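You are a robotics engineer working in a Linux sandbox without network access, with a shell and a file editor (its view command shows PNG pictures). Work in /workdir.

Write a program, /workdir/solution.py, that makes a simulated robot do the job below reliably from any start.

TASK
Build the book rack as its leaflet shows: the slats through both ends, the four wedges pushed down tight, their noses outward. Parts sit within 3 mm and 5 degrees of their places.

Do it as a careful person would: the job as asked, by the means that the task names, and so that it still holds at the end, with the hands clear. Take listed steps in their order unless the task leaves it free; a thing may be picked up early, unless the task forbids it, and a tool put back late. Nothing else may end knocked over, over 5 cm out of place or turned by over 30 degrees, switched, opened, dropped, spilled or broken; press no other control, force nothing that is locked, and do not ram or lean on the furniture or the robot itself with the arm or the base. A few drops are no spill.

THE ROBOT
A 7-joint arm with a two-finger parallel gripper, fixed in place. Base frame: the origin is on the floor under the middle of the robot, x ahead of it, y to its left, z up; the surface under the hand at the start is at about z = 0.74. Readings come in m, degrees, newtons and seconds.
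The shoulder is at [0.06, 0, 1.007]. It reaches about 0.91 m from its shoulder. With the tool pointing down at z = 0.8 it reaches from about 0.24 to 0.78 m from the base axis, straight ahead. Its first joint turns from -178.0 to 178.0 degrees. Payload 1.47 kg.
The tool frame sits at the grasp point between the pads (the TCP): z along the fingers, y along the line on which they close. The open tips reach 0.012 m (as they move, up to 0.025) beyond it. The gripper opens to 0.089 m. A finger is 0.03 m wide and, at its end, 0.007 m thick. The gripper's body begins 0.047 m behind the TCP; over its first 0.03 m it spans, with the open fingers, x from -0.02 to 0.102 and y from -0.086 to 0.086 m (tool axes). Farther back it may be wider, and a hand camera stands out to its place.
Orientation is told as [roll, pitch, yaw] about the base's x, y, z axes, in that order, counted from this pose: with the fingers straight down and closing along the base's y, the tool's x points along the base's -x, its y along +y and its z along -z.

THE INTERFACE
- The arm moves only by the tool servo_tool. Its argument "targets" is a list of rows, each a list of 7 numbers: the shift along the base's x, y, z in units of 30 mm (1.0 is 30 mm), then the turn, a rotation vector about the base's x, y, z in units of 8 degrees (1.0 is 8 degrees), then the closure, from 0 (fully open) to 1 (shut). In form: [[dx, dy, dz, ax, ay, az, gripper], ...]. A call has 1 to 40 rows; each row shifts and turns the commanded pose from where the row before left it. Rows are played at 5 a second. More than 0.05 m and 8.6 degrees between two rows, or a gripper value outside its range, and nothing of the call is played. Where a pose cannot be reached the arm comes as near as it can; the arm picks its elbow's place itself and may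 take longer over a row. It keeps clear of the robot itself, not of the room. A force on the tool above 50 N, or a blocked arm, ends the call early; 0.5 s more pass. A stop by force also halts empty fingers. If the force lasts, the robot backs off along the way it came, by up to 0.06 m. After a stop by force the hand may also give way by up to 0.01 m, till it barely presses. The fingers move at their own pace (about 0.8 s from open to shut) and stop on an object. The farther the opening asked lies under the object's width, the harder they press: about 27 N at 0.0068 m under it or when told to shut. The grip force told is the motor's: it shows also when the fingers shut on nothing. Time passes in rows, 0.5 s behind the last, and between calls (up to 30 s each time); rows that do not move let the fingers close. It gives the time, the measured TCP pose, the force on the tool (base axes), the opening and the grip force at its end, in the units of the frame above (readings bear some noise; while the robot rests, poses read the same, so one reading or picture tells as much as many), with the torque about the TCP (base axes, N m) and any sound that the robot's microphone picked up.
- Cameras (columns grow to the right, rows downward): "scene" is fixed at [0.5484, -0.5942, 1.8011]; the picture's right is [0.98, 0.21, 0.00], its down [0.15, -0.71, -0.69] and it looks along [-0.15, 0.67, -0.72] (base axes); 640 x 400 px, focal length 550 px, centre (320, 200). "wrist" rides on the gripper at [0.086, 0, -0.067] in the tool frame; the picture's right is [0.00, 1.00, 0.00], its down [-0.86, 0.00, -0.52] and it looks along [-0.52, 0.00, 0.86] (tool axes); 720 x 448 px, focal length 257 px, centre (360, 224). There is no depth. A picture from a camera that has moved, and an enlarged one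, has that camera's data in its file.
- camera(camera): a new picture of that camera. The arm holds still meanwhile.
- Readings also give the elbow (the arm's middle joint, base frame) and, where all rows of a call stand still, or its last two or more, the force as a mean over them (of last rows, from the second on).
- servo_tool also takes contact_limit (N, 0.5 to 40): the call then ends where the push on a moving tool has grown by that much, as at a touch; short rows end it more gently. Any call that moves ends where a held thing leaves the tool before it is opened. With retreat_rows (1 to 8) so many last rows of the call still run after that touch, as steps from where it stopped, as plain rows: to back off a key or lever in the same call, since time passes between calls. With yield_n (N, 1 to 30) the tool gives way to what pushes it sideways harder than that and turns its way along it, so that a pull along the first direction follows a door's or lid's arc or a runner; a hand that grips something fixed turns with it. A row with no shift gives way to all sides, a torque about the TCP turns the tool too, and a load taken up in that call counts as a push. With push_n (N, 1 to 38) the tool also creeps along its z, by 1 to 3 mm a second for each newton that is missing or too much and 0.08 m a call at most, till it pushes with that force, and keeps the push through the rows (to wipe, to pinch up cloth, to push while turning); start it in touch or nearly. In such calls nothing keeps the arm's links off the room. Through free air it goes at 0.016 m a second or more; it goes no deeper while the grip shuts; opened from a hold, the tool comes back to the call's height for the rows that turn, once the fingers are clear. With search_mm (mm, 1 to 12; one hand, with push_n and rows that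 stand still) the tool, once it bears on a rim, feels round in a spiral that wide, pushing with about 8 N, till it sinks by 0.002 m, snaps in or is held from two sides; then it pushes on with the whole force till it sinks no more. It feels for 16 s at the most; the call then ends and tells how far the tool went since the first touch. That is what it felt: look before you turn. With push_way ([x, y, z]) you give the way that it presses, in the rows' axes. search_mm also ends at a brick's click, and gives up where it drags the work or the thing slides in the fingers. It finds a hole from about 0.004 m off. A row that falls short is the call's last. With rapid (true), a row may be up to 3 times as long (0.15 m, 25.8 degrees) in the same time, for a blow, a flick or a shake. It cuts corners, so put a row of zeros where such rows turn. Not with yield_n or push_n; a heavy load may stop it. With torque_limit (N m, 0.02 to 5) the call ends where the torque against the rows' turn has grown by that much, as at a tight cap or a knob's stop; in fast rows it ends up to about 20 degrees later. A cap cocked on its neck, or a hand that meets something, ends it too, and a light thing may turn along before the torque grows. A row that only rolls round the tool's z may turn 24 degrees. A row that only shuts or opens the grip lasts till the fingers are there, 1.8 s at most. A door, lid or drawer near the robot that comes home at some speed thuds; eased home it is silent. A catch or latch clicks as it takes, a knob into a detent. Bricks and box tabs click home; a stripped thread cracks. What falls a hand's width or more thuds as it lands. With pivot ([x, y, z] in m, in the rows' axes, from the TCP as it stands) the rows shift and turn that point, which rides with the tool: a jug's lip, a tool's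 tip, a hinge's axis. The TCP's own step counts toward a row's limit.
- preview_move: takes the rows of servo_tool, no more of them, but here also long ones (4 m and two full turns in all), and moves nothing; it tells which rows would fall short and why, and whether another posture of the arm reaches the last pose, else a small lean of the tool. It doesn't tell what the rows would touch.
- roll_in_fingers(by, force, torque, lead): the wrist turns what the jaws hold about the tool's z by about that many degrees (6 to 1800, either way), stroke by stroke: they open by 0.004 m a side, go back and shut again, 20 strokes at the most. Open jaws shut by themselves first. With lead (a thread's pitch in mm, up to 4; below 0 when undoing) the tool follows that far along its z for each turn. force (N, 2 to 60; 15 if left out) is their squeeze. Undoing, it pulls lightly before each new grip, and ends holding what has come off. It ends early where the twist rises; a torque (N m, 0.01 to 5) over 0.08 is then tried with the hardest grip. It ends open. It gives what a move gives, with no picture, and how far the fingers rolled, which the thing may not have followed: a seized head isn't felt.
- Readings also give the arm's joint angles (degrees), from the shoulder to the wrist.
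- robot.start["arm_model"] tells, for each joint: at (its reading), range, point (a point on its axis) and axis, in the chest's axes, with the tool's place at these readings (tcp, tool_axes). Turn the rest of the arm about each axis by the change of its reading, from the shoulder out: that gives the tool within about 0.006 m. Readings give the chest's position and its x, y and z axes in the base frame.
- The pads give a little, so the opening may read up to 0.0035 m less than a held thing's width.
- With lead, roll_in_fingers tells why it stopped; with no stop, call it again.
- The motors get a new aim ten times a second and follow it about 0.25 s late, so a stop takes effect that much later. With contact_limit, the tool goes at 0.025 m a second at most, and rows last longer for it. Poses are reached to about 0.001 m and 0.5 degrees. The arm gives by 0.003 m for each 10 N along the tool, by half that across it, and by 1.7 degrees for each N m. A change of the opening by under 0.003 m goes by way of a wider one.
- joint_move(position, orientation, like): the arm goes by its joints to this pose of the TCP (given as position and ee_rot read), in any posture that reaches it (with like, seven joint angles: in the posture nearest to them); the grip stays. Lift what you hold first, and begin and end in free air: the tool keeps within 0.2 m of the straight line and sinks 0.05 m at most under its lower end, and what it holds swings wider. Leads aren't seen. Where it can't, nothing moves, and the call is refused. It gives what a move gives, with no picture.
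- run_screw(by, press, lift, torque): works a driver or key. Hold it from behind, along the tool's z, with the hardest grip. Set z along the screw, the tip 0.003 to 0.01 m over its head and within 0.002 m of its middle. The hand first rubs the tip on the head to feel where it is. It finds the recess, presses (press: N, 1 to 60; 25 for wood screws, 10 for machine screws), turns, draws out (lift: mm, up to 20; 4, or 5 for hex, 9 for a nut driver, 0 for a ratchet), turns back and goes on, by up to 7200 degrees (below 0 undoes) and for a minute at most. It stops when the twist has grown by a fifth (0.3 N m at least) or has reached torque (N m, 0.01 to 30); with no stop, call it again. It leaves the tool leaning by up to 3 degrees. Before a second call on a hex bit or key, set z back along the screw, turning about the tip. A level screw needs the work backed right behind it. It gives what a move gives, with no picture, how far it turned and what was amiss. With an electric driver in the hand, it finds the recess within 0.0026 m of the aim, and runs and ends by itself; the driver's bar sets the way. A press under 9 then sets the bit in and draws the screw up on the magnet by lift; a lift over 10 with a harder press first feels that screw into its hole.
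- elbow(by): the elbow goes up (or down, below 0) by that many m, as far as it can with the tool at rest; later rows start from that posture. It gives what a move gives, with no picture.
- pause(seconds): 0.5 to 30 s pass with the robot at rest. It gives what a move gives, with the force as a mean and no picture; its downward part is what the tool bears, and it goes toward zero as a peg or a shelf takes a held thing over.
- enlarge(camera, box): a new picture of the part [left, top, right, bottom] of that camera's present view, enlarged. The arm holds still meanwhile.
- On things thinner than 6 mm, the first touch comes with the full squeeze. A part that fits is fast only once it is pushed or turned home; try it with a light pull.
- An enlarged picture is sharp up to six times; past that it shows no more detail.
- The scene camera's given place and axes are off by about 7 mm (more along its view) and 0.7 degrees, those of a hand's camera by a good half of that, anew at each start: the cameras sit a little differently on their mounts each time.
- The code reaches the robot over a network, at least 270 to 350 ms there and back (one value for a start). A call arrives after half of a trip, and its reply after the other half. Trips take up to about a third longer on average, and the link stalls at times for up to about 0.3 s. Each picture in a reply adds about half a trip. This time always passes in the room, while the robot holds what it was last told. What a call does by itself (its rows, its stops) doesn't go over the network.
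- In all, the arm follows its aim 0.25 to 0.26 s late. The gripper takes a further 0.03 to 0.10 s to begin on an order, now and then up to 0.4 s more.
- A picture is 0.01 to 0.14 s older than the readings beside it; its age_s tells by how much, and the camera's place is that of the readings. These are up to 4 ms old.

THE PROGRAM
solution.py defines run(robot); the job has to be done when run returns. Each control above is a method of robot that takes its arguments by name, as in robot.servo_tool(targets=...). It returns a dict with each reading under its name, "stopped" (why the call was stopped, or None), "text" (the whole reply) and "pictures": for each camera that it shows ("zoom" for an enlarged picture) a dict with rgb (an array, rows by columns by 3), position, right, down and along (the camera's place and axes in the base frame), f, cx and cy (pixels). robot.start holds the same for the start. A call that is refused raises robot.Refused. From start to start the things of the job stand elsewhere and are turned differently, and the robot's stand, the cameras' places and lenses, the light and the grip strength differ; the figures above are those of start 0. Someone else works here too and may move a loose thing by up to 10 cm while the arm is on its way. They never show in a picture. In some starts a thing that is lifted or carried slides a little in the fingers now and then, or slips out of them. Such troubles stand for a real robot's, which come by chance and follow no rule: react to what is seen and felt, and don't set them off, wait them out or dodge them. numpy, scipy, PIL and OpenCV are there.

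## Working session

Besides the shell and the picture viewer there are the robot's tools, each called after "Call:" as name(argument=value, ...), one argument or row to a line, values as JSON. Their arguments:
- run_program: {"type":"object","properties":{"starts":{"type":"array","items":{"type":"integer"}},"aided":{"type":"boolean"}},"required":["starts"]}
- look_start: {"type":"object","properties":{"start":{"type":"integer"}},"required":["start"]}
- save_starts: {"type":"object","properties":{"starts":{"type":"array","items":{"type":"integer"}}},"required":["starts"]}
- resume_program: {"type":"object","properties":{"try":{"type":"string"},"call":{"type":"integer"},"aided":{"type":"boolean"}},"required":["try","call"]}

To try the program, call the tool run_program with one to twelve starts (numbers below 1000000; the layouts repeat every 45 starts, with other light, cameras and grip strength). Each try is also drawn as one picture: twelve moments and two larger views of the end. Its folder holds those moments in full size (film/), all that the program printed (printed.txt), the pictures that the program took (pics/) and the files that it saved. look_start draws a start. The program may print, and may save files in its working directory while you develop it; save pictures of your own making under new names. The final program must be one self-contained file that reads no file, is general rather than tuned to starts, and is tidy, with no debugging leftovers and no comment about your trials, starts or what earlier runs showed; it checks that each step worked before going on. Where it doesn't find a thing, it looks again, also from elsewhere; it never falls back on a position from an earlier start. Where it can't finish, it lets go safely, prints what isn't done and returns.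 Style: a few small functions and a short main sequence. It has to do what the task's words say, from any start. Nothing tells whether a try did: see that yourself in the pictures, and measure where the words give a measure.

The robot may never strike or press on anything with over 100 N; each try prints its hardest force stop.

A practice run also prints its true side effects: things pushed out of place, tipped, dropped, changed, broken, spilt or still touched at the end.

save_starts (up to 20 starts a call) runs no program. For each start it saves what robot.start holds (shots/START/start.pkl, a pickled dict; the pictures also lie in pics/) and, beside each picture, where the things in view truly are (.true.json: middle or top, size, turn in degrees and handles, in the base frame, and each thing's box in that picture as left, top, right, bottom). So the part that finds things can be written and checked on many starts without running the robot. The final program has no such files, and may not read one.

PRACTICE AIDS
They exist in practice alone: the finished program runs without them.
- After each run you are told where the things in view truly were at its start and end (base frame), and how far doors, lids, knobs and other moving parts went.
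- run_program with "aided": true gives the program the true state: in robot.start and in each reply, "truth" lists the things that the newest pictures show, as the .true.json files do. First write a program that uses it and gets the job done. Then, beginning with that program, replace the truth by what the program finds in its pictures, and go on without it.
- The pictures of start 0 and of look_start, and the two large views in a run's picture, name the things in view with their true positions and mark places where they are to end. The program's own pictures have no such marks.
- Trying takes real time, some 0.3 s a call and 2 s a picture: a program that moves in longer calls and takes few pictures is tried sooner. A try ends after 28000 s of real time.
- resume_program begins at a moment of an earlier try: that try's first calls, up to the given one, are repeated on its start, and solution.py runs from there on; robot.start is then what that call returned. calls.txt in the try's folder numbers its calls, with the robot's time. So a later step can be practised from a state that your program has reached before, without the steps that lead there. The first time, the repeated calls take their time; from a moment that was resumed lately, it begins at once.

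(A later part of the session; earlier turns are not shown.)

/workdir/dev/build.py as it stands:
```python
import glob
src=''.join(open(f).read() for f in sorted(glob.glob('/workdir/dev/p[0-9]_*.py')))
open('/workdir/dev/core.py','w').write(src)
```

```bash
cd /workdir/dev; python3 build.py; cat p1_shapes.py p2_vision.py
```

```text
"""Build the wedged book rack in the leaflet's order: end, slats, wedges, end, wedges.

Parts are found by fitting their known shapes to the edges in wrist pictures.
Lengths are in metres, angles in degrees, poses are 4 x 4 matrices in the base frame.
"""
import contextlib
import itertools

import cv2
import numpy as np
from scipy import ndimage
from scipy.optimize import least_squares
from scipy.spatial import ConvexHull
from scipy.spatial.transform import Rotation

TABLE = 0.74
MM = 0.001


# ---------------------------------------------------------------- poses

def pose(xyz=(0, 0, 0), roll=0, pitch=0, yaw=0):
    frame = np.eye(4)
    frame[:3, :3] = Rotation.from_euler("xyz", [roll, pitch, yaw], degrees=True).as_matrix()
    frame[:3, 3] = xyz
    return frame


def shift(x=0, y=0, z=0):
    return pose((x, y, z))


def twist(six):
    """The small motion given by a shift and a rotation vector."""
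    frame = pose(six[:3])
    frame[:3, :3] = Rotation.from_rotvec(six[3:], degrees=True).as_matrix()
    return frame


def untwist(frame):
    return np.r_[frame[:3, 3], Rotation.from_matrix(frame[:3, :3]).as_rotvec(degrees=True)]


def place(frame, points):
    return np.asarray(points) @ frame[:3, :3].T + frame[:3, 3]


def yaw_of(frame):
    return np.degrees(np.arctan2(frame[..., 1, 0], frame[..., 0, 0]))


def levelled(frame):
    return pose(frame[:3, 3], yaw=yaw_of(frame))


def lies_flat(frame):
    """Whether a slat is level, as far as the pictures can tell; they show its pitch better than its roll."""
    return (np.abs(np.degrees(frame[2, :2])) < (0.8, 3)).all()


def both_ways(frame):
    return [frame, frame @ pose(yaw=180)]


def facing_like(frame, other):
    """Of a pose and its half turn, the one that points most like the other."""
    return max(both_ways(frame), key=lambda turned: turned[:3, 0] @ other[:3, 0])


def wrap(angle):
    return (angle + 180) % 360 - 180


def unit(vectors):
    return vectors / (np.linalg.norm(vectors, axis=-1, keepdims=True) + 1e-12)


inv = np.linalg.inv
norm = np.linalg.norm


# ---------------------------------------------------------------- shapes

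SHARP, SMOOTH, OPENING, INLAY = range(4)


class Solid:
    """A union of convex pieces, each given by its corners."""

    def __init__(self, pieces):
        self.hulls = [ConvexHull(piece) for piece in pieces]
        self.planes = [np.unique(hull.equations.round(7), axis=0) for hull in self.hulls]
        self.corners = np.concatenate(pieces)

    def gap(self, points):
        """About how far each point is from the solid; negative inside."""
        return np.min([(points @ p[:, :3].T + p[:, 3]).max(1) for p in self.planes], axis=0)

    def hides(self, eye, points):
        hidden = np.zeros(len(points), bool)
        for p in self.planes:
            rate = (points - eye) @ p[:, :3].T
            cross = -(p[:, :3] @ eye + p[:, 3]) / np.where(rate == 0, 1e-12, rate)
            enter = np.where(rate < 0, cross, 0).max(1)
            hidden |= enter < np.where(rate >= 0, cross, 1).min(1).clip(max=1)
        return hidden

    def filling(self, step):
        points = self.grid(step)
        return points[self.gap(points) < 0]

    def outline(self, step):
        return np.r_[self.corners[::1 + len(self.corners) // 100], self.filling(step)]

    def grid(self, step, margin=0.0):
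        low, high = self.corners.min(0) - margin, self.corners.max(0) + margin
        axes = [np.linspace(a + MM, b - MM, int((b - a) / step) + 2) for a, b in zip(low, high)]
        return np.stack(np.meshgrid(*axes), -1).reshape(-1, 3)


class Shape(Solid):
    """A solid with its colours and with points along its edges and markings."""

    def __init__(self, name, pieces, colours, spacing, marks=(), lowest=-1.0, pinched=1.0):
        """Nothing shows below the level `lowest`; above the level `pinched` only edges along y do."""
        super().__init__(pieces)
        self.name, self.colours = name, colours
        rows = np.concatenate([edge_points(*edge, spacing) for edge in self.hull_edges()])
        points, along, first, second, _ = rows[:, :15].reshape(-1, 5, 3).transpose(1, 0, 2)
        bare = [self.gap(points + 3e-4 * a - 1e-4 * unit(b - a * (a * b).sum(1)[:, None])) > 1e-4
                for a, b in ((first, second), (second, first))]
        shown = (points[:, 2] > lowest) & ((points[:, 2] < pinched) | (np.abs(along[:, 1]) > 0.9))
        rows = np.concatenate([rows[bare[0] & bare[1] & shown]]
                              + [edge_points(*edge, spacing) for mark in marks for edge in mark])
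        self.kind = rows[:, 15]
        self.points, self.along, self.first, self.second, self.inward = (
            rows[:, :15].reshape(-1, 5, 3).transpose(1, 0, 2))
        cloud = self.filling(0.003)
        self.cloud = cloud[cloud[:, 2] > lowest]
        self.middle = self.cloud.mean(0)

    def hull_edges(self):
        for hull in self.hulls:
            normals = hull.equations[:, :3]
            for i, neighbours in enumerate(hull.neighbors):
                for k, j in enumerate(neighbours):
                    bend = normals[i] @ normals[j]
                    if i < j and bend < 0.9999:
                        a, b = hull.points[np.delete(hull.simplices[i], k)]
                        yield (a, b, normals[i], normals[j], -normals[i] - normals[j],
                               SHARP if bend < 0.7 else SMOOTH)


def edge_points(a, b, first, second, inward, kind, spacing):
    count = max(1, round(norm(b - a) / spacing))
    points = a + np.outer((np.arange(count) + 0.5) / count, b - a)
    return np.c_[points, np.tile(np.r_[unit(b - a), first, second, unit(inward), kind], (count, 1))]


def mark(outline, axis, level, kind):
    """The edges of a convex outline drawn on the face at that level of that axis."""
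    corners = np.insert(outline[ConvexHull(outline).vertices], axis, level, axis=1)
    normal = np.eye(3)[axis] * np.sign(level)
    return [(a, b, normal, normal, corners.mean(0) - (a + b) / 2, kind)
            for a, b in zip(corners, np.roll(corners, 1, axis=0))]


def prism(outline, axis, low, high):
    return np.concatenate([np.insert(np.asarray(outline, float), axis, level, axis=1) for level in (low, high)])


def rectangle(a, b):
    return np.array([[u, v] for u in a for v in b], float)


def block(half_x, half_y, low, high):
    return prism(rectangle((-half_x, half_x), (-half_y, half_y)), 2, low, high)


def arc(centre, radius, angles):
    angles = np.radians(angles)
    return np.asarray(centre) + radius * np.c_[np.cos(angles), np.sin(angles)]


END_HALF = 9 * MM           # half the thickness of an end
END_TOP = 124 * MM
MORTISE_Y, MORTISE_Z = 33 * MM, 45 * MM
SHOULDER, SLAT_TIP, SLAT_HALF = 80 * MM, 135 * MM, 6 * MM
HOLE_OUTER = 112.3 * MM     # the wall of a slat's hole on which the wedge bears
WEDGE_LENGTH = 64 * MM
WEDGE_TIP = (5 * MM, 0, -WEDGE_LENGTH)
HOLDER_HOLES = np.array([-82.5, -27.5, 27.5, 82.5]) * MM

WALNUT, CREAM, GREY, GREEN = [(0.47, 0.06)], [(0.28, 0.1)], [(0.15, -0.145)], [(0.0, 0.0)]
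ORANGE, OAK = [(0.6, 0.26), (0.75, 0.36), (0.9, 0.46)], [(0.44, 0.37)]


def end_shape():
    """Origin on the table under the middle; x through the plate, z up."""
    hub, oval = np.array([0, 60]), np.array([1.04, 1])
    outlines = [rectangle((-67.4, 67.4), (8, 60)), arc((0, 0), 61, np.arange(-10, 191, 20)) * oval + hub]
    outlines += [arc(arc((0, 0), 50.1, [a])[0] * oval + hub, 15, a + np.arange(-60, 61, 20)) for a in range(0, 181, 20)]
    pieces = [prism(outline * MM, 0, -END_HALF, END_HALF) for outline in outlines]
    foot = np.array([(-44.8, 0.4), (44.8, 0.4), (44.8, 6.7), (12, 16.3), (-12, 16.3), (-44.8, 6.7)]) * MM
    pieces += [prism(foot, 1, side * 47.3 * MM, side * 64.7 * MM) for side in (-1, 1)]
    marks = []
    for face in (-1, 1):
        for a in range(20, 161, 20):
            petal = np.r_[arc(arc(hub, 11.2, [a])[0], 1.1, [a - 97, a + 97]),
                          arc(arc(hub, 50, [a])[0], 6.1, a + np.linspace(-97, 97, 7))]
            marks.append(mark(petal * MM, 0, face * (END_HALF + 0.15 * MM), INLAY))
        for side in (-1, 1):
            mortise = rectangle((-15.2, 15.2), (-6.05, 6.05)) * MM + (side * MORTISE_Y, MORTISE_Z)
            marks.append(mark(mortise, 0, face * END_HALF, OPENING))
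    return Shape("an end", pieces, WALNUT, 4 * MM, marks)


def slat_shape():
    """Origin in the middle; x along the slat, z through its thickness."""
    pieces = [block(SHOULDER, 0.021, -SLAT_HALF, SLAT_HALF)]
    marks = []
    for side in (-1, 1):
        pieces.append(np.r_[prism(rectangle((-15, 15), (-6, 6)) * MM, 0, side * 0.07, side * 0.125),
                            prism(rectangle((-10.3, 10.3), (-2, 2)) * MM, 0, side * 0.13, side * SLAT_TIP)])
        hole = rectangle((side * 0.096, side * HOLE_OUTER), (-6.5 * MM, 6.5 * MM))
        marks += [mark(hole, 2, face * SLAT_HALF, OPENING) for face in (-1, 1)]
    return Shape("a slat", pieces, ORANGE, 3 * MM, marks)


def wedge_shape(**hidden):
    """Origin at the top of the flat back; x towards the nose, z up."""
    shank = np.array([(0, 0), (16.3, 0), (16.3, -17), (10.7, -62), (9.4, -63.8), (1.2, -63.8), (0, -62)]) * MM
    nose = arc((16.3, -8.4), 8.4, np.linspace(-90, 90, 10)) * MM
    pieces = [prism(outline, 1, -6 * MM, 6 * MM) for outline in (shank, nose)]
    return Shape("a wedge", pieces, CREAM, 1.5 * MM, **hidden)


def holder_shape():
    """The bar in whose holes the wedges wait. Origin on its top; y along it."""
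    marks = [mark(rectangle((-7, 7), (-6.5, 6.5)) * MM + (0, y), 2, 1e-6, OPENING) for y in HOLDER_HOLES]
    return Shape("the wedges' holder", [block(0.0192, 0.1068, -0.03, 0)], OAK, 4 * MM, marks)


def fingertip(opening):
    """How far the fingers reach beyond the TCP."""
    return 0.025 - 2.75 * (opening - 0.02) ** 2


def hand_solid(opening, camera=True):
    """Fingers, links, body and camera, in the tool frame."""
    tip, face = fingertip(opening), opening / 2
    pieces = [prism(rectangle((-0.021, 0.104 if camera else 0.025), (-0.045, 0.045)), 2, -0.047, -0.1),
              prism(rectangle((-0.075, 0.05), (-0.05, 0.05)), 2, -0.085, -0.3)]
    finger = np.array([(0, 0), (7.5, 0), (12, -18), (12, -50), (0, -50)]) * MM + (face, tip)
    links = np.r_[np.array([(3, -41), (14, -41), (43, -75)]) * MM + (face, tip), [(face + 0.043, -0.08), (0.005, -0.08)]]
    for side in (-1, 1):
        pieces += [prism(finger * (side, 1), 0, -0.0155, 0.0155), prism(links * (side, 1), 0, -0.019, 0.019)]
    return Solid(pieces)


END, SLAT, WEDGE, HOLDER = end_shape(), slat_shape(), wedge_shape(), holder_shape()
WEDGE_HEAD, HELD_WEDGE = wedge_shape(lowest=-0.031), wedge_shape(pinched=-0.04)
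SLAT_BOARD = Shape("the slats' board", [block(0.09, 0.15, 0, 0.009)], GREY, 6 * MM)
RAILS = Shape("the rails", [block(0.075, 0.005, 0.009, 0.021) + (0, y, 0) for y in (-0.06, 0.06)], OAK, 6 * MM)
WEDGE_BOARD = Shape("the wedges' board", [block(0.1, 0.14, -0.039, -0.03) + (-0.062, 0.0175, 0)], GREY, 6 * MM)


# ---------------------------------------------------------------- vision

GLARE = np.log(240)


def log_colour(rgb):
    return np.log(rgb.astype(np.float32) + 6)


def chroma(colour):
    return np.stack([colour[..., 0] - colour[..., 1], colour[..., 1] - colour[..., 2]], -1)


def table_tint(rgb):
    """The chroma of the green table top; all colours are told relative to it."""
    tints = chroma(log_colour(cv2.blur(rgb, (5, 5)))).reshape(-1, 2)
    return np.median(tints[(tints[:, 0] < -0.1) & (tints[:, 1] > 0)], axis=0)


def camera_pose(picture):
    frame = pose(picture["position"])
    frame[:3, :3] = Rotation.from_matrix(np.c_[picture["right"], picture["down"], picture["along"]]).as_matrix()
    return frame


class Lens:
    """What is learnt about a camera: the error of its told pose, and its colour cast."""

    def __init__(self, tint=(0, 0)):
        self.error, self.tint, self.calibrated = np.eye(4), tint, False


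class View:
    """A picture, with the (solid, pose) pairs that are known to stand in the way."""

    def __init__(self, picture, lens, tool=None, blockers=()):
        self.lens, self.tool, self.blockers = lens, tool, list(blockers)
        self.told = camera_pose(picture)
        self.rgb, self.f = picture["rgb"], picture["f"]
        self.centre = np.array([picture["cx"], picture["cy"]]) - 0.5

    @property
    def camera(self):
        return self.told @ self.lens.error

    def project(self, points):
        local = place(inv(self.camera), points)
        return self.f * local[..., :2] / local[..., 2:].clip(0.01) + self.centre

    def colours_at(self, points):
        columns, rows = self.project(points).round().astype(int).T
        return self.rgb[rows.clip(0, len(self.rgb) - 1), columns.clip(0, self.rgb.shape[1] - 1)]

    def shows(self, points, things=()):
        pixels = self.project(points)
        shown = ((pixels > 4) & (pixels < np.array(self.rgb.shape[1::-1]) - 4)).all(1)
        for solid, frame in [*self.blockers, *things]:
            shown &= ~solid.hides(place(inv(frame), self.camera[:3, 3]), place(inv(frame), points))
        return shown

    def mask(self, things, level):
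        """An image that is 1 where a piece of those (solid, pose) pairs shows that rises above the level."""
        image = np.zeros(self.rgb.shape[:2], np.uint8)
        for corners in (place(frame, hull.points) for solid, frame in things for hull in solid.hulls):
            if corners[:, 2].max() > level:
                cv2.fillConvexPoly(image, cv2.convexHull(np.int32(self.project(corners).round())), 1)
        return np.float32(cv2.dilate(image, np.ones((5, 5))))

    def sample(self, image, points):
        """What an image of this view holds at an array of points; 0 outside it."""
        return cv2.remap(image, np.float32(self.project(points)), None, cv2.INTER_LINEAR)

    def likeness(self, colour, colours):
        """From 0 to 1: how well each colour agrees with one of those. In strong light cream shows as white."""
        tint = chroma(colour) - self.lens.tint
        like = np.max([np.exp(-((tint - c) ** 2).sum(-1) / (2 * 0.11 ** 2)) for c in colours], axis=0)
        return np.maximum(like, colour.mean(-1) > GLARE) if colours is CREAM else like


class Profiles:
    """The edge strength along short lines across each edge point of a shape that a view shows."""
    HALF = 12

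    def __init__(self, shape, frame, view, reach, blockers):
        eye = place(inv(frame), view.camera[:3, 3])
        sight = unit(eye - shape.points)
        facing = np.array([(sight * normal).sum(1) for normal in (shape.first, shape.second)])
        rim = (facing.max(0) > 0) & (facing.min(0) <= 0.02)
        inner = (facing.min(0) > 0.15) & (shape.kind != SMOOTH)
        chosen = np.flatnonzero((rim & (shape.kind <= SMOOTH)) | inner)
        chosen = chosen[~shape.hides(eye, shape.points[chosen] + 0.6 * MM * sight[chosen])]
        chosen = chosen[view.shows(place(frame, shape.points[chosen]))]
        for solid, other in blockers:
            local = inv(other) @ frame
            chosen = chosen[~solid.hides(place(local, eye), place(local, shape.points[chosen] + MM * sight[chosen]))]
        self.view, self.points = view, shape.points[chosen]
        self.pixels = view.project(place(frame, self.points))
        along, inward = (view.project(place(frame, self.points + 1e-4 * way[chosen])) - self.pixels
                         for way in (shape.along, shape.inward))
        self.normal = unit(along)[:, ::-1] * (1, -1)
        self.normal *= np.where((self.normal * inward).sum(1) > 0, -1, 1)[:, None]
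        self.scale = view.f / max(place(inv(view.camera) @ frame, shape.middle)[2], 0.07)
        self.step = max(0.6, reach * self.scale / self.HALF)
        self.rim, self.kind = rim[chosen], shape.kind[chosen]
        self.strength = self.measure(shape) if len(chosen) else np.zeros((0, 2 * self.HALF + 1))

    def measure(self, shape):
        image = cv2.GaussianBlur(self.view.rgb.astype(np.float32), (0, 0), 0.6 * self.step)
        out = self.normal[:, None] * (np.arange(-self.HALF - 2, self.HALF + 3) * self.step)[:, None]
        side = self.normal[:, None, ::-1] * (1, -1) * max(1.5, self.step)
        colour = np.mean([cv2.remap(image, np.float32(self.pixels[:, None] + out + k * side), None,
                                    cv2.INTER_LINEAR, borderMode=cv2.BORDER_REPLICATE) for k in (-1, 0, 1)], axis=0)
        logs = log_colour(colour)
        change = (colour[:, 3:-1] - colour[:, 1:-3]) / (6 + (colour[:, 4:] + colour[:, :-4]) / 2)
        light = change.mean(-1)
        strength = np.hypot(light, 2 * norm(change - light[..., None], axis=-1))
        like = self.view.likeness(logs, shape.colours)
        inside, outside = like[:, :-4], like[:, 4:]
        weight = np.where(self.rim[:, None], 0.1 + np.sqrt(inside) * (1 - 0.8 * outside),
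                          0.1 + 0.6 * np.sqrt(np.maximum(inside, outside)))
        strength *= np.where(self.kind[:, None] == INLAY, light < 0, weight)
        return strength / (strength + 0.1)

    def offsets(self, frame):
        """Where the points lie on their lines, in steps, with the shape at that pose."""
        return ((self.view.project(place(frame, self.points)) - self.pixels) * self.normal).sum(1) / self.step

    def peaks(self, near, width):
        """The strongest edge near those offsets, and how strong it is."""
        s = self.strength
        steps = np.arange(1 - self.HALF, self.HALF)
        summit = (s[:, 1:-1] >= s[:, :-2]) & (s[:, 1:-1] >= s[:, 2:])
        value = s[:, 1:-1] * summit * np.exp(-0.5 * ((steps - near[:, None]) / width) ** 2)
        rows, best = np.arange(len(s)), value.argmax(1)
        a, b, c = (1 / (1 - s[rows, best + k]) for k in range(3))
        return steps[best] + np.clip((a - c) / (2 * (a - 2 * b + c) - 1e-9), -0.5, 0.5), value[rows, best]


class Fit:
    """The pose, near a guess, at which a shape's edges best agree with some views.

    spread tells how far the guess may be off: in mm along, and in degrees about, the axes of `about`.
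    score is the mean strength of the edges where the shape then has them.
    """

    def __init__(self, shape, guess, views, spread, about=None, blockers=()):
        self.shape, self.guess = shape, guess
        self.about = guess if about is None else about
        self.spread = np.array(spread) * [MM, MM, MM, 1, 1, 1]
        self.off, self.score, self.lines = np.zeros(6), 0.0, []
        size = norm(place(inv(self.about) @ guess, shape.cloud[::7]), axis=1).mean()
        reach = 2.5 * max(self.spread[:3].max(), np.radians(self.spread[3:].max()) * size)
        share, random = 1.0, np.random.default_rng(0)
        for _ in range(6):
            self.lines = [Profiles(shape, self.pose, view, reach * share, blockers) for view in views]
            self.lines = [line for line in self.lines if len(line.points) >= 8]
            if not self.lines:
                return
            self.improve(share, random)
            share = max(share / 2.2, 0.8 * MM / reach)
        self.edges = [line.peaks(line.offsets(self.pose), 1.2 + 0.25 * MM * line.scale / line.step)
                      for line in self.lines]
        self.score = np.concatenate([value for _, value in self.edges]).mean()

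    @property
    def pose(self):
        return self.posed(self.off)

    def posed(self, off):
        return self.about @ twist(off * self.spread) @ inv(self.about) @ self.guess

    def improve(self, share, random):
        """A random search over the profiles, then weighted least squares on the nearest edges."""
        slope = np.concatenate([np.array([line.offsets(self.posed(self.off + 0.01 * axis)) * 100
                                          for axis in np.eye(6)]).T for line in self.lines])
        strength = np.pad(np.concatenate([line.strength for line in self.lines]), ((0, 0), (1, 1)))
        rows, step = np.arange(len(slope))[:, None], np.zeros(6)
        for scatter in share * np.array([1.0, 0.6, 0.35, 0.2]):
            trials = np.r_[[step], step + scatter * random.standard_normal((500, 6))]
            columns = np.rint(slope @ trials.T + Profiles.HALF + 1).astype(int).clip(0, 2 * Profiles.HALF + 2)
            step = trials[np.argmax(strength[rows, columns].mean(0) - 0.002 * ((self.off + trials) ** 2).sum(1))]
        splits = np.cumsum([len(line.points) for line in self.lines])[:-1]
        for width in (2.0, 1.5, 1.5):
            near = slope @ step
            found, value = np.concatenate([line.peaks(part, width) for line, part
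                                           in zip(self.lines, np.split(near, splits))], axis=1)
            weighted = slope.T * 0.3 * value ** 2 / (1 + (found - near) ** 2)
            step = np.linalg.solve(weighted @ slope + np.eye(6), weighted @ found - self.off)
        self.off = self.off + step


def best_fit(fits, least=0.33, enough=0.45):
    """The first of some fits that is good enough, else the one that is clearly best and will do, else None."""
    best = None
    for fit in fits:
        if fit.score > (best.score + 0.02 if best else least):
            best = fit
        if fit.score > enough:
            break
    return best


def calibrate(lens, fits):
    """Find the camera's error from single-view fits of one thing that was seen from several sides."""
    def residuals(x):
        lens.error = twist(x[:6] * scale)
        parts = [x[:6] / [5, 5, 8, 0.5, 0.5, 0.5], x[6:] / 20]
        for fit in fits:
            line, (found, value) = fit.lines[0], fit.edges[0]
            misses = (line.offsets(first @ twist(x[6:] * scale)) - found) * line.step / line.scale
            parts.append(misses / (0.3 * MM) * value * 4 / norm(value))
        return np.concatenate(parts)

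    scale, first = np.array([MM, MM, MM, 1, 1, 1]), fits[0].pose
    x = least_squares(residuals, np.r_[untwist(lens.error) / scale, np.zeros(6)], loss="soft_l1", f_scale=0.5).x
    lens.error = twist(x[:6] * scale)
    return first @ twist(x[6:] * scale)
```

```bash
cd /workdir/dev; cat p3_arm.py p4_survey.py p5_plan.py
```

```text
# ---------------------------------------------------------------- the arm

DOWN = pose(pitch=180)
SHOULDER_AT = np.array([0.06, 0.0, 1.007])
UPPER_ARM, FOREARM = 0.2977, 0.3511
FULL_OPENING = 0.089
LOOKOUT = 1.09      # a height of the tool that is well clear of everything


class Trouble(Exception):
    """A step went wrong; looking again may mend it."""


class Slip(Trouble):
    """The load has left the fingers."""


class NotFound(Trouble):
    """A thing is not where it was looked for."""


class NoRoom(Trouble):
    """There is no room for a part or for the hand."""


def tool_pose(xyz, yaw, pitch=0, roll=0):
    """The fingers point down; yaw is the heading along which the wrist camera looks."""
    return pose(xyz, roll, pitch, yaw) @ DOWN


def bearing(points):
    return np.degrees(np.arctan2(points[..., 1] - SHOULDER_AT[1], points[..., 0] - SHOULDER_AT[0]))


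def radius(points):
    return norm((points - SHOULDER_AT)[..., :2], axis=-1)


def wrist_of(tool):
    return tool[..., :3, 3] - 0.2468 * tool[..., :3, 2]


def wrist_turn(tool):
    """About what the last joint reads at that pose."""
    return wrap(bearing(wrist_of(tool)) - 180 - yaw_of(tool @ DOWN))


def span_of(tool):
    """From the shoulder to the far end of the forearm."""
    arm, axis = wrist_of(tool) - SHOULDER_AT, tool[..., :3, 2]
    return arm - 0.076 * unit(arm - axis * (arm * axis).sum(-1, keepdims=True))


def reach_left(tool):
    """How much farther out the arm could hold that pose."""
    return UPPER_ARM + FOREARM - norm(span_of(tool), axis=-1)


def wrist_bend(tool):
    """The sine of the angle by which the fingers point below the forearm. Near 0 the wrist turns over."""
    span, axis = span_of(tool), tool[..., :3, 2]
    length = norm(span, axis=-1)
    slope = (np.arccos(((FOREARM ** 2 + length ** 2 - UPPER_ARM ** 2) / (2 * FOREARM * length)).clip(-1, 1))
             - np.arcsin(span[..., 2] / length) + np.radians(12.75))
    return -np.sin(slope) * (axis * unit(span * (1, 1, 0))).sum(-1) - np.cos(slope) * axis[..., 2]


def drawn_in(tool):
    """That pose, or the first one on the way to the robot that is within reach."""
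    for _ in range(3):
        tool = pose(min(reach_left(tool) - 0.005, 0) * unit((tool[:3, 3] - SHOULDER_AT) * (1, 1, 0))) @ tool
    return tool


def coordinates(tool):
    """Place, yaw, pitch and roll of a tool pose, with the yaw wound as the wrist can reach it."""
    roll, pitch, _ = Rotation.from_matrix((tool @ DOWN)[:3, :3]).as_euler("xyz", degrees=True)
    return np.r_[tool[:3, 3], bearing(wrist_of(tool)) - 180 - wrist_turn(tool), pitch, roll]


def difference(goal, frame):
    """The shift, and the turn about the base's axes, that bring a frame to a goal."""
    return np.r_[goal[:3, 3] - frame[:3, 3], untwist(goal @ inv(frame))[3:]]


def moved(frame, six):
    result = twist(six) @ frame
    result[:3, 3] = frame[:3, 3] + six[:3]
    return result


class Arm:
    def __init__(self, robot):
        self.robot, self.reading, self.opening = robot, robot.start, FULL_OPENING
        self.aim = self.tool
        self.mount = inv(self.tool) @ camera_pose(robot.start["pictures"]["wrist"])
        self.lens = Lens()

    @property
    def tool(self):
        return pose(self.reading["position"], *self.reading["ee_rot"]) @ DOWN

    @property
    def twisted(self):
        return abs(self.reading["joint angles"][2]) > 35

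    def play(self, frames, **limits):
        """Pass through the frames; tells whether one of the limits ended that early."""
        rows = [[*map(float, difference(b, a) / ([0.03] * 3 + [8] * 3)), 1 - self.opening / FULL_OPENING]
                for a, b in zip([self.aim] + frames, frames)]
        for first in range(0, len(rows), 40):
            self.reading = self.robot.servo_tool(targets=rows[first:first + 40], **limits)
            stopped = self.reading["stopped"] or ("out of reach" if "out of reach" in self.reading["text"] else "")
            if stopped:
                self.aim = self.tool
                if limits and "as much as was asked" in stopped:
                    return True
                raise Slip("it slipped out of the fingers") if "left the tool" in stopped else Trouble(stopped)
        self.aim = self.tool if "push_n" in limits else frames[-1]
        return False

    def follow(self, path, speed=0.2, rest=0, **limits):
        """Go along a path of coordinates, easing in and out, then stand still for some rows."""
        steps = np.diff(path, axis=0)
        rows = np.cumsum(np.r_[0, np.maximum(5 * norm(steps[:, :3], axis=1) / speed, norm(steps[:, 3:], axis=1) / 8.3)])
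        count = int(1.57 * rows[-1]) + 1
        times = rows[-1] * np.r_[(1 - np.cos(np.pi * np.arange(1, count + 1) / count)) / 2, np.ones(rest)]
        path = np.transpose([np.interp(times, rows, column) for column in np.transpose(path)])
        return self.play([drawn_in(tool_pose(c[:3], *c[3:])) for c in path], **limits)

    def move(self, goal, speed=0.2, rest=0, **limits):
        return self.follow([coordinates(self.aim), coordinates(goal)], speed, rest, **limits)

    def rise(self, by, speed=0.1, **limits):
        return self.move(shift(z=by) @ self.aim, speed, **limits)

    def swing(self, goal):
        """Rise, go there through free air and arrive with the arm untwisted."""
        with contextlib.suppress(Trouble):
            self.rise(max(LOOKOUT - self.aim[2, 3], 0), 0.2)
        like = [bearing(wrist_of(goal)), 0, 0, 100, 0, 80, wrist_turn(goal)]
        turn = Rotation.from_matrix((goal @ DOWN)[:3, :3]).as_euler("xyz", degrees=True)
        try:
            self.reading = self.robot.joint_move(position=goal[:3, 3].tolist(), orientation=turn.tolist(),
                                                 like=list(map(float, like)))
            self.aim = self.tool
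        except self.robot.Refused:
            self.move(goal)

    def settle(self, goal, tolerance=(1, 1, 1), tip=(0, 0, 0)):
        """Take out what friction in the joints leaves between a point that rides on the tool and its goal.

        The tolerance is in mm along the tool's axes.
        """
        for attempt in range(9):
            error, miss = difference(goal, self.tool), place(goal, tip) - place(self.tool, tip)
            if norm(error[3:]) > 0.6 and attempt < 2:
                self.play([moved(self.aim, error * np.repeat([0.6, 1], 3))])
            elif (np.abs(miss @ goal[:3, :3]) > np.array(tolerance) * MM).any():
                self.play([pose(0.6 * miss) @ self.aim])
            else:
                return

    def go(self, goal, *precision):
        self.move(goal, 0.06)
        self.settle(goal, *precision)

    def set_opening(self, opening):
        self.opening = float(np.clip(opening, 0, FULL_OPENING))
        self.play([self.aim] * 2)

    def view(self, picture):
        tool = camera_pose(picture) @ inv(self.mount)
        return View(picture, self.lens, tool, [(hand_solid(self.reading["width"], camera=False), tool)])

    def wide_view(self):
        return self.view(self.robot.camera(camera="wrist")["pictures"]["wrist"])

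    def close_view(self, points):
        """An enlarged picture of the part of the wrist camera's view that holds those points."""
        wide = self.robot.start["pictures"]["wrist"]
        size = np.array(wide["rgb"].shape[1::-1])
        local = place(inv(self.tool @ self.mount @ self.lens.error), points)
        pixels = np.clip(wide["f"] * local[:, :2] / local[:, 2:].clip(0.01) + size / 2, 0, size)
        half = size / 2 * np.clip((np.ptp(pixels, axis=0) / size).max() * 1.1, 1 / 6, 1)
        middle = np.clip((pixels.min(0) + pixels.max(0)) / 2, half, size - half)
        box = [int(round(edge)) for edge in np.r_[middle - half, middle + half]]
        return self.view(self.robot.enlarge(camera="wrist", box=box)["pictures"]["zoom"])

    def facing(self, target, distance, yaw, down, pitch=0):
        """The tool pose that has the camera so far from the target, looking so many degrees down at it."""
        tool = tool_pose(np.zeros(3), yaw, pitch)
        eye = target - distance * pose(pitch=down, yaw=yaw)[:3, 0]
        return tool_pose(eye - (tool @ self.mount)[:3, 3], yaw, pitch)


# ---------------------------------------------------------------- the survey

CELL, PROBES = 0.004, 120
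PLAN = np.stack(np.meshgrid(*[np.arange(-0.3, 0.95, CELL)] * 2, [0.0], indexing="ij"), -1)[:, :, 0]


def cells(points):
    index = np.rint((points[..., :2] - PLAN[0, 0, :2]) / CELL).astype(int).clip(0, len(PLAN) - 1)
    return index[..., 0], index[..., 1]


def stamped(plan, spots, offsets, layers=0):
    """By spot and offset, what a plan (or a stack of plans) holds at each offset from each spot."""
    stride = len(PLAN)
    steps = np.rint(offsets[:, :2] / CELL).astype(int) @ (stride, 1) + layers * stride ** 2
    return plan.take(np.ravel_multi_index(cells(spots), PLAN.shape[:2])[:, None] + steps, mode="clip")


def grown(plan, by):
    size = 2 * round(by / CELL) + 1
    return cv2.dilate(np.float32(plan), cv2.getStructuringElement(cv2.MORPH_ELLIPSE, (size, size)))


def distance_to(mask):
    return np.minimum(CELL * cv2.distanceTransform(np.uint8(~mask), cv2.DIST_L2, 5), 1)


def spanned(indices):
    """The convex part of the plan that those cells span."""
    hull = cv2.convexHull(np.int32(indices)[:, ::-1].copy())
    return cv2.fillConvexPoly(np.zeros(PLAN.shape[:2], np.uint8), hull, 1) > 0


def relief(things):
    """How high above the table those (shape, pose) pairs stand in each cell."""
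    height = np.zeros(PLAN.shape[:2])
    for shape, frame in things:
        points = place(frame, shape.cloud)
        np.maximum.at(height, cells(points), points[:, 2] + MM - TABLE)
    return height


def some(points, count):
    """A choice of those points that favours the outlying ones."""
    weights = ((points - points.mean(0))[:, :2] ** 2).sum(1)
    weights += 0.3 * weights.mean()
    return np.random.default_rng(0).choice(points, count, p=weights / weights.sum())


class Survey:
    """Views of the table from several places, and the things found in them so far."""

    def __init__(self, views):
        self.views, self.things = views, []
        self.colours = [log_colour(cv2.GaussianBlur(view.rgb, (3, 3), 0)) for view in views]
        like, seen = self.plans(GREEN, [TABLE])
        green = cv2.morphologyEx(np.uint8((like * seen).max(0)[0] > 0.35), cv2.MORPH_OPEN, np.ones((3, 3)))
        _, patches, stats, _ = cv2.connectedComponentsWithStats(green)
        self.bare = (green > 0) & (stats[patches, cv2.CC_STAT_AREA] > 0.08 ** 2 / CELL ** 2)
        inner = np.argwhere(distance_to(~self.bare) > 0.02)
        if not len(inner):
            raise Trouble("the table is not to be seen")
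        self.table = grown(spanned(inner), 0.02) > 0
        self.air = spanned(np.r_[inner, np.c_[cells(np.array([(-0.3, 0), (0, -0.3), (0.9, -0.3)]))]]) & ~self.table
        self.known = self.bare | self.air

    def add(self, shape, frame):
        self.things.append((shape, frame))
        self.known |= grown(relief(self.things[-1:]), 0.016) > 0
        return frame

    def remove(self, frame):
        self.things = [thing for thing in self.things if thing[1] is not frame]

    def plans(self, colours, heights):
        """By view, height and cell: how like those colours it looks, and whether it is seen at all."""
        plans = []
        for view, colour in zip(self.views, self.colours):
            like = np.float32(view.likeness(colour, colours))
            plans.append([view.sample(np.dstack([like, 1 - view.mask(view.blockers + self.things, z)]), PLAN + (0, 0, z))
                          for z in heights])
        return np.moveaxis(plans, -1, 0)

    def likeness(self, shape, frame):
        """From 0 to 1: how far a shape at that pose has its colour in the views that show it."""
        points = place(frame, shape.cloud[shape.gap(shape.cloud) < -0.004])
        return np.median([view.sample(np.float32(view.likeness(colour, shape.colours)), points[None]).mean()
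                          for view, colour in zip(self.views, self.colours) if view.shows(points).all()] or [0])

    def guesses(self, shape, rests, turn=180, apart=0.02, askew=40):
        """Poses, the best first, in which a shape has its colour inside it and not beside it.

        It is alike after the given turn. Any two guesses lie so far apart or so far askew.
        """
        shell = shape.grid(0.004, 0.012)
        shell = shell[np.abs(shape.gap(shell) - 0.008) < 0.004]
        probes = []
        for rest in rests:
            inside, outside = place(rest, some(shape.cloud, PROBES)), place(rest, shell)
            beside = np.abs(outside[:, 2] - inside[:, 2].mean()) < np.abs(inside[:, 2] - inside[:, 2].mean()).max()
            probes.append(np.r_[inside, some(outside[beside], PROBES)])
        heights = np.arange(np.min(probes, (0, 1))[2] + 0.004, np.max(probes, (0, 1))[2] + 0.004, 0.008)
        like, seen = self.plans(shape.colours, heights)
        shown = seen.sum(0) > 1.5
        volume = np.exp((np.log(like + 0.05) * seen).sum(0) / (seen.sum(0) + 1e-3)) * shown
        likely = self.table & (radius(PLAN) < 0.8) & (grown(volume.max(0), 0.02) > 0.3)
        spots = PLAN[::2, ::2][likely[::2, ::2]]
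        rows = []
        for rest, points in zip(rests, probes):
            layers = np.abs(points[:, 2:] - heights).argmin(1)
            for yaw in range(0, turn, 6):
                total, count = (stamped(plan, spots, place(pose(yaw=yaw), points), layers).reshape(-1, 2, PROBES).sum(2)
                                for plan in (volume, shown))
                scores = total / (count + 0.15 * PROBES) @ (1, -0.7)
                rows += [(scores[k], spots[k], yaw, rest) for k in np.argsort(-scores)[:50]]
        rows.sort(key=lambda row: -row[0])
        for _ in range(6):
            if rows:
                _, spot, yaw, rest = rows[0]
                yield pose(spot, yaw=yaw) @ rest
                rows = [row for row in rows
                        if norm(row[1] - spot) > apart or abs(wrap(360 / turn * (row[2] - yaw))) > askew]

    def find(self, shape, rests, spread, hints=()):
        """The pose of one more thing of that shape, which is at one of the hints or lies in one of the rests."""
        hints = [hint for hint in hints if all(norm((hint - frame)[:3, 3]) > 0.02 for _, frame in self.things)]
        guesses = itertools.chain(hints, self.guesses(shape, [shift(z=TABLE) @ rest for rest in rests]))
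        fit = best_fit(Fit(shape, guess, self.views, spread, blockers=self.things) for guess in guesses)
        if fit is None:
            raise Trouble(f"{shape.name} is not to be seen")
        return self.add(shape, fit.pose)

    def heights(self, without=()):
        """How high it is in each cell without the things at those poses. What is unknown rises steeply."""
        rest = [thing for thing in self.things if not any(thing[1] is frame for frame in without)]
        return np.maximum(relief(rest), np.minimum(3 * distance_to(self.known), 0.27))


# ---------------------------------------------------------------- where things go

def patch(x, y):
    """A lattice of points over a rectangle."""
    xs, ys = (np.linspace(low, high, int((high - low) / 0.025) + 2) for low, high in (x, y))
    return np.array([(u, v, 0) for u in xs for v in ys])


# In the rack's frame, which is the first end's with x along the slats:
FLOOR = patch((-0.05, 0.284), (-0.066, 0.066))      # what the parts stand on
PATH = patch((-0.05, 0.322), (-0.066, 0.066))       # what the parts pass over
ROOM = patch((-0.165, 0.35), (-0.105, 0.105))       # what the hand passes over
STATIONS = [(x, y, heading) for x, heading in ((-0.035, 0), (0.09, 180), (0.213, 180)) for y in (-MORTISE_Y, MORTISE_Y)]
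ZONE = {END: ROOM, SLAT: PATH, WEDGE: FLOOR}
SPARE = 0.006
ELBOW_ROOM = 0.12       # from the first end to the middle of a part that is yet to be picked up


def crowding(gap, wanted):
    """What a gap costs: nothing when it is as wide as wanted, and much when it is too narrow."""
    return np.clip(1 - gap / wanted, 0, 1) ** 2 + 1000 * np.clip(SPARE - gap, 0, None) / SPARE


def strain(tool):
    """What it costs to hold the tool so: nothing while that is well within the arm's reach and the wrist's range."""
    slack = 176 - np.abs(wrist_turn(tool)) - 100 * (1 + tool[..., 2, 2])
    return (crowding(reach_left(tool) - 0.005, 0.015) + crowding(slack * MM, 0.03)
            + crowding(radius(wrist_of(tool)) - 0.25, 0.05) + crowding(0.1 * wrist_bend(tool) - 0.01, 0.03))


def cheapest(allowed, cost):
    """Of the poses on the allowed cells, turned anyhow, the one that costs least; and that cost."""
    coarse, options = PLAN[::2, ::2][allowed[::2, ::2]], []
    costs = np.array([cost(coarse, pose(yaw=yaw)) for yaw in range(0, 360, 6)])
    for turn in np.argsort(costs.min(1))[:8]:
        spots = PLAN[allowed & (norm(PLAN - coarse[costs[turn].argmin()], axis=-1) < 0.02)]
        for yaw in 6 * turn + np.arange(-3, 3):
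            fine = cost(spots, pose(yaw=yaw))
            options.append((pose(spots[fine.argmin()] + (0, 0, TABLE), yaw=yaw), fine.min()))
    return min(options, key=lambda option: option[1])


def gap_to(shape, frame):
    return distance_to(relief([(shape, frame)]) > 0)


def in_the_way(shape, frame, rack):
    return gap_to(shape, frame)[cells(place(rack, ZONE[shape]))].min() < SPARE or norm((frame - rack)[:2, 3]) < ELBOW_ROOM


def choose_site(survey, ends, slats):
    """Where to stand the first end, so that there is room to build and little has to be put aside."""
    fixed = survey.heights(ends + slats)
    needs = [(distance_to(fixed > 0), FLOOR, 0.03), (distance_to(fixed > 0.013), PATH, 0.02),
             (distance_to(fixed > 0.08), ROOM, 0.03), (distance_to(~survey.table), FLOOR, 0.07)]
    to_ends, to_slats = ([gap_to(shape, frame) for frame in frames] for shape, frames in ((END, ends), (SLAT, slats)))

    def cost(spots, turn):
        def gap(plan, zone):
            return stamped(plan, spots, place(turn, zone)).min(1)

        total = sum(crowding(gap(plan, zone), wanted) for plan, zone, wanted in needs)
        total += np.min([2 * crowding(gap(plan, ROOM), 0.03).clip(max=1) for plan in to_ends], axis=0)
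        for plan, slat in zip(to_slats, slats):
            total += 2 * crowding(gap(plan, PATH), 0.03).clip(max=1)
            total += np.clip((ELBOW_ROOM + 0.05 - norm((spots - slat[:3, 3])[:, :2], axis=1)) / 0.05, 0, 1)
        for x, y, heading in STATIONS:
            points = spots + place(turn, (x, y, 0))
            slack = np.abs(wrap(yaw_of(turn) + heading - bearing(points)))
            total += crowding((slack - 6) * MM, 0.03) + crowding(0.71 - radius(points), 0.07)
        return total + crowding(0.742 - radius(spots + place(turn, (0.288, 0, 0))), 0.05)

    site, cost = cheapest(survey.table & (radius(PLAN) < 0.72), cost)
    if cost > 100:
        raise NoRoom("there is no room to build")
    return site


def choose_parking(survey, shape, frame, rest, tools, site=None):
    """A level place off the site where a part, lying in that rest, can be held with each of those tool poses."""
    heights = survey.heights([frame])
    taken = (grown(heights, CELL) - heights > 0.003) | (heights > 0.014) | ~survey.table
    allowed = survey.table & (np.abs(radius(PLAN) - 0.55) < 0.17)
    if site is not None:
        taken |= grown(spanned(np.c_[cells(place(site, ZONE[shape]))]), 0.008) > 0
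        allowed &= norm((PLAN - site[:3, 3])[..., :2], axis=-1) > ELBOW_ROOM + 0.01
    level = distance_to(taken)
    corners, hand = place(rest, shape.corners), hand_solid(0.06).outline(0.03)
    footprint, around = patch(*np.transpose([corners.min(0), corners.max(0)])[:2]), grown(heights, 0.02)

    def cost(spots, turn):
        total = crowding(stamped(level, spots, place(turn, footprint)).min(1), 0.025)
        for tool in turn @ rest @ np.array(tools):
            body, poses = place(tool, hand), np.tile(shift(z=TABLE) @ tool, (len(spots), 1, 1))
            poses[:, :3, 3] += spots
            room = (body[:, 2] + heights[cells(spots)][:, None] - stamped(around, spots, body)).min(1)
            total += 1000 * (room < -0.002) + 2 * strain(poses)
        return total + norm((spots - frame[:3, 3])[:, :2], axis=1)

    spot, cost = cheapest(allowed, cost)
    if cost > 100:
        raise NoRoom(f"there is no room to put {shape.name} down")
    return shift(z=heights[cells(spot[:3, 3])]) @ spot @ rest


def clearance(heights, points):
    """How far the lowest of some points is above what stands under it."""
    return (points[..., 2] - TABLE - heights[cells(points)]).min(-1)


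def route(start, goal, body, heights, hazard):
    """The way from above one tool pose to another on which a body clears the heights, yet stays low.

    A hand that leans much is upright while it turns.
    """
    a, b = coordinates(start), coordinates(goal)
    share, power = np.linspace(0, 1, 41)[:, None], max(1, np.abs(np.r_[a[4:], b[4:]]).max() / 8)
    bulge, ways = share * (1 - share), []
    for haste in (-1, 0, 1):
        line = a + (share + haste * bulge * np.repeat([0, 1], 3)) * (b - a)
        if power > 1.5:
            line[:, 4:] = a[4:] * (1 - share) ** power + b[4:] * share ** power
        tools = np.array([tool_pose(c[:3], *c[3:]) for c in line])
        turned = body @ tools[:, :3, :3].transpose(0, 2, 1)
        for bend in itertools.product([0, -0.04, 0.04, -0.09, 0.09, -0.16, 0.16], repeat=2):
            path = line + 4 * bulge * np.r_[bend, 0, 0, 0, 0]
            path[:, 2] -= clearance(heights, turned + path[:, None, :3]).clip(max=0)
            steps = np.diff(path, axis=0)
            run = np.cumsum(np.r_[0, norm(steps[:, :2], axis=1) + 2 * MM * norm(steps[:, 3:], axis=1)])
            path[:, 2] = (path[:, 2] - np.abs(run - run[:, None])).max(1)
            spots = tools[:, :3, 3] = path[:, :3]
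            awkward = (np.clip(np.abs(radius(spots) - 0.49) - 0.2, 0, None) + hazard[cells(spots)]
                       + 0.01 * np.clip(np.abs(bearing(spots) - 180 - path[:, 3]) - 168, 0, None)
                       + np.clip(0.25 - wrist_bend(tools), 0, None))
            ways.append((spots[:, 2].mean() + 0.3 * spots[:, 2].max() + 0.1 * run[-1] + 10 * awkward.mean(), path))
    return min(ways, key=lambda way: way[0])[1]
```

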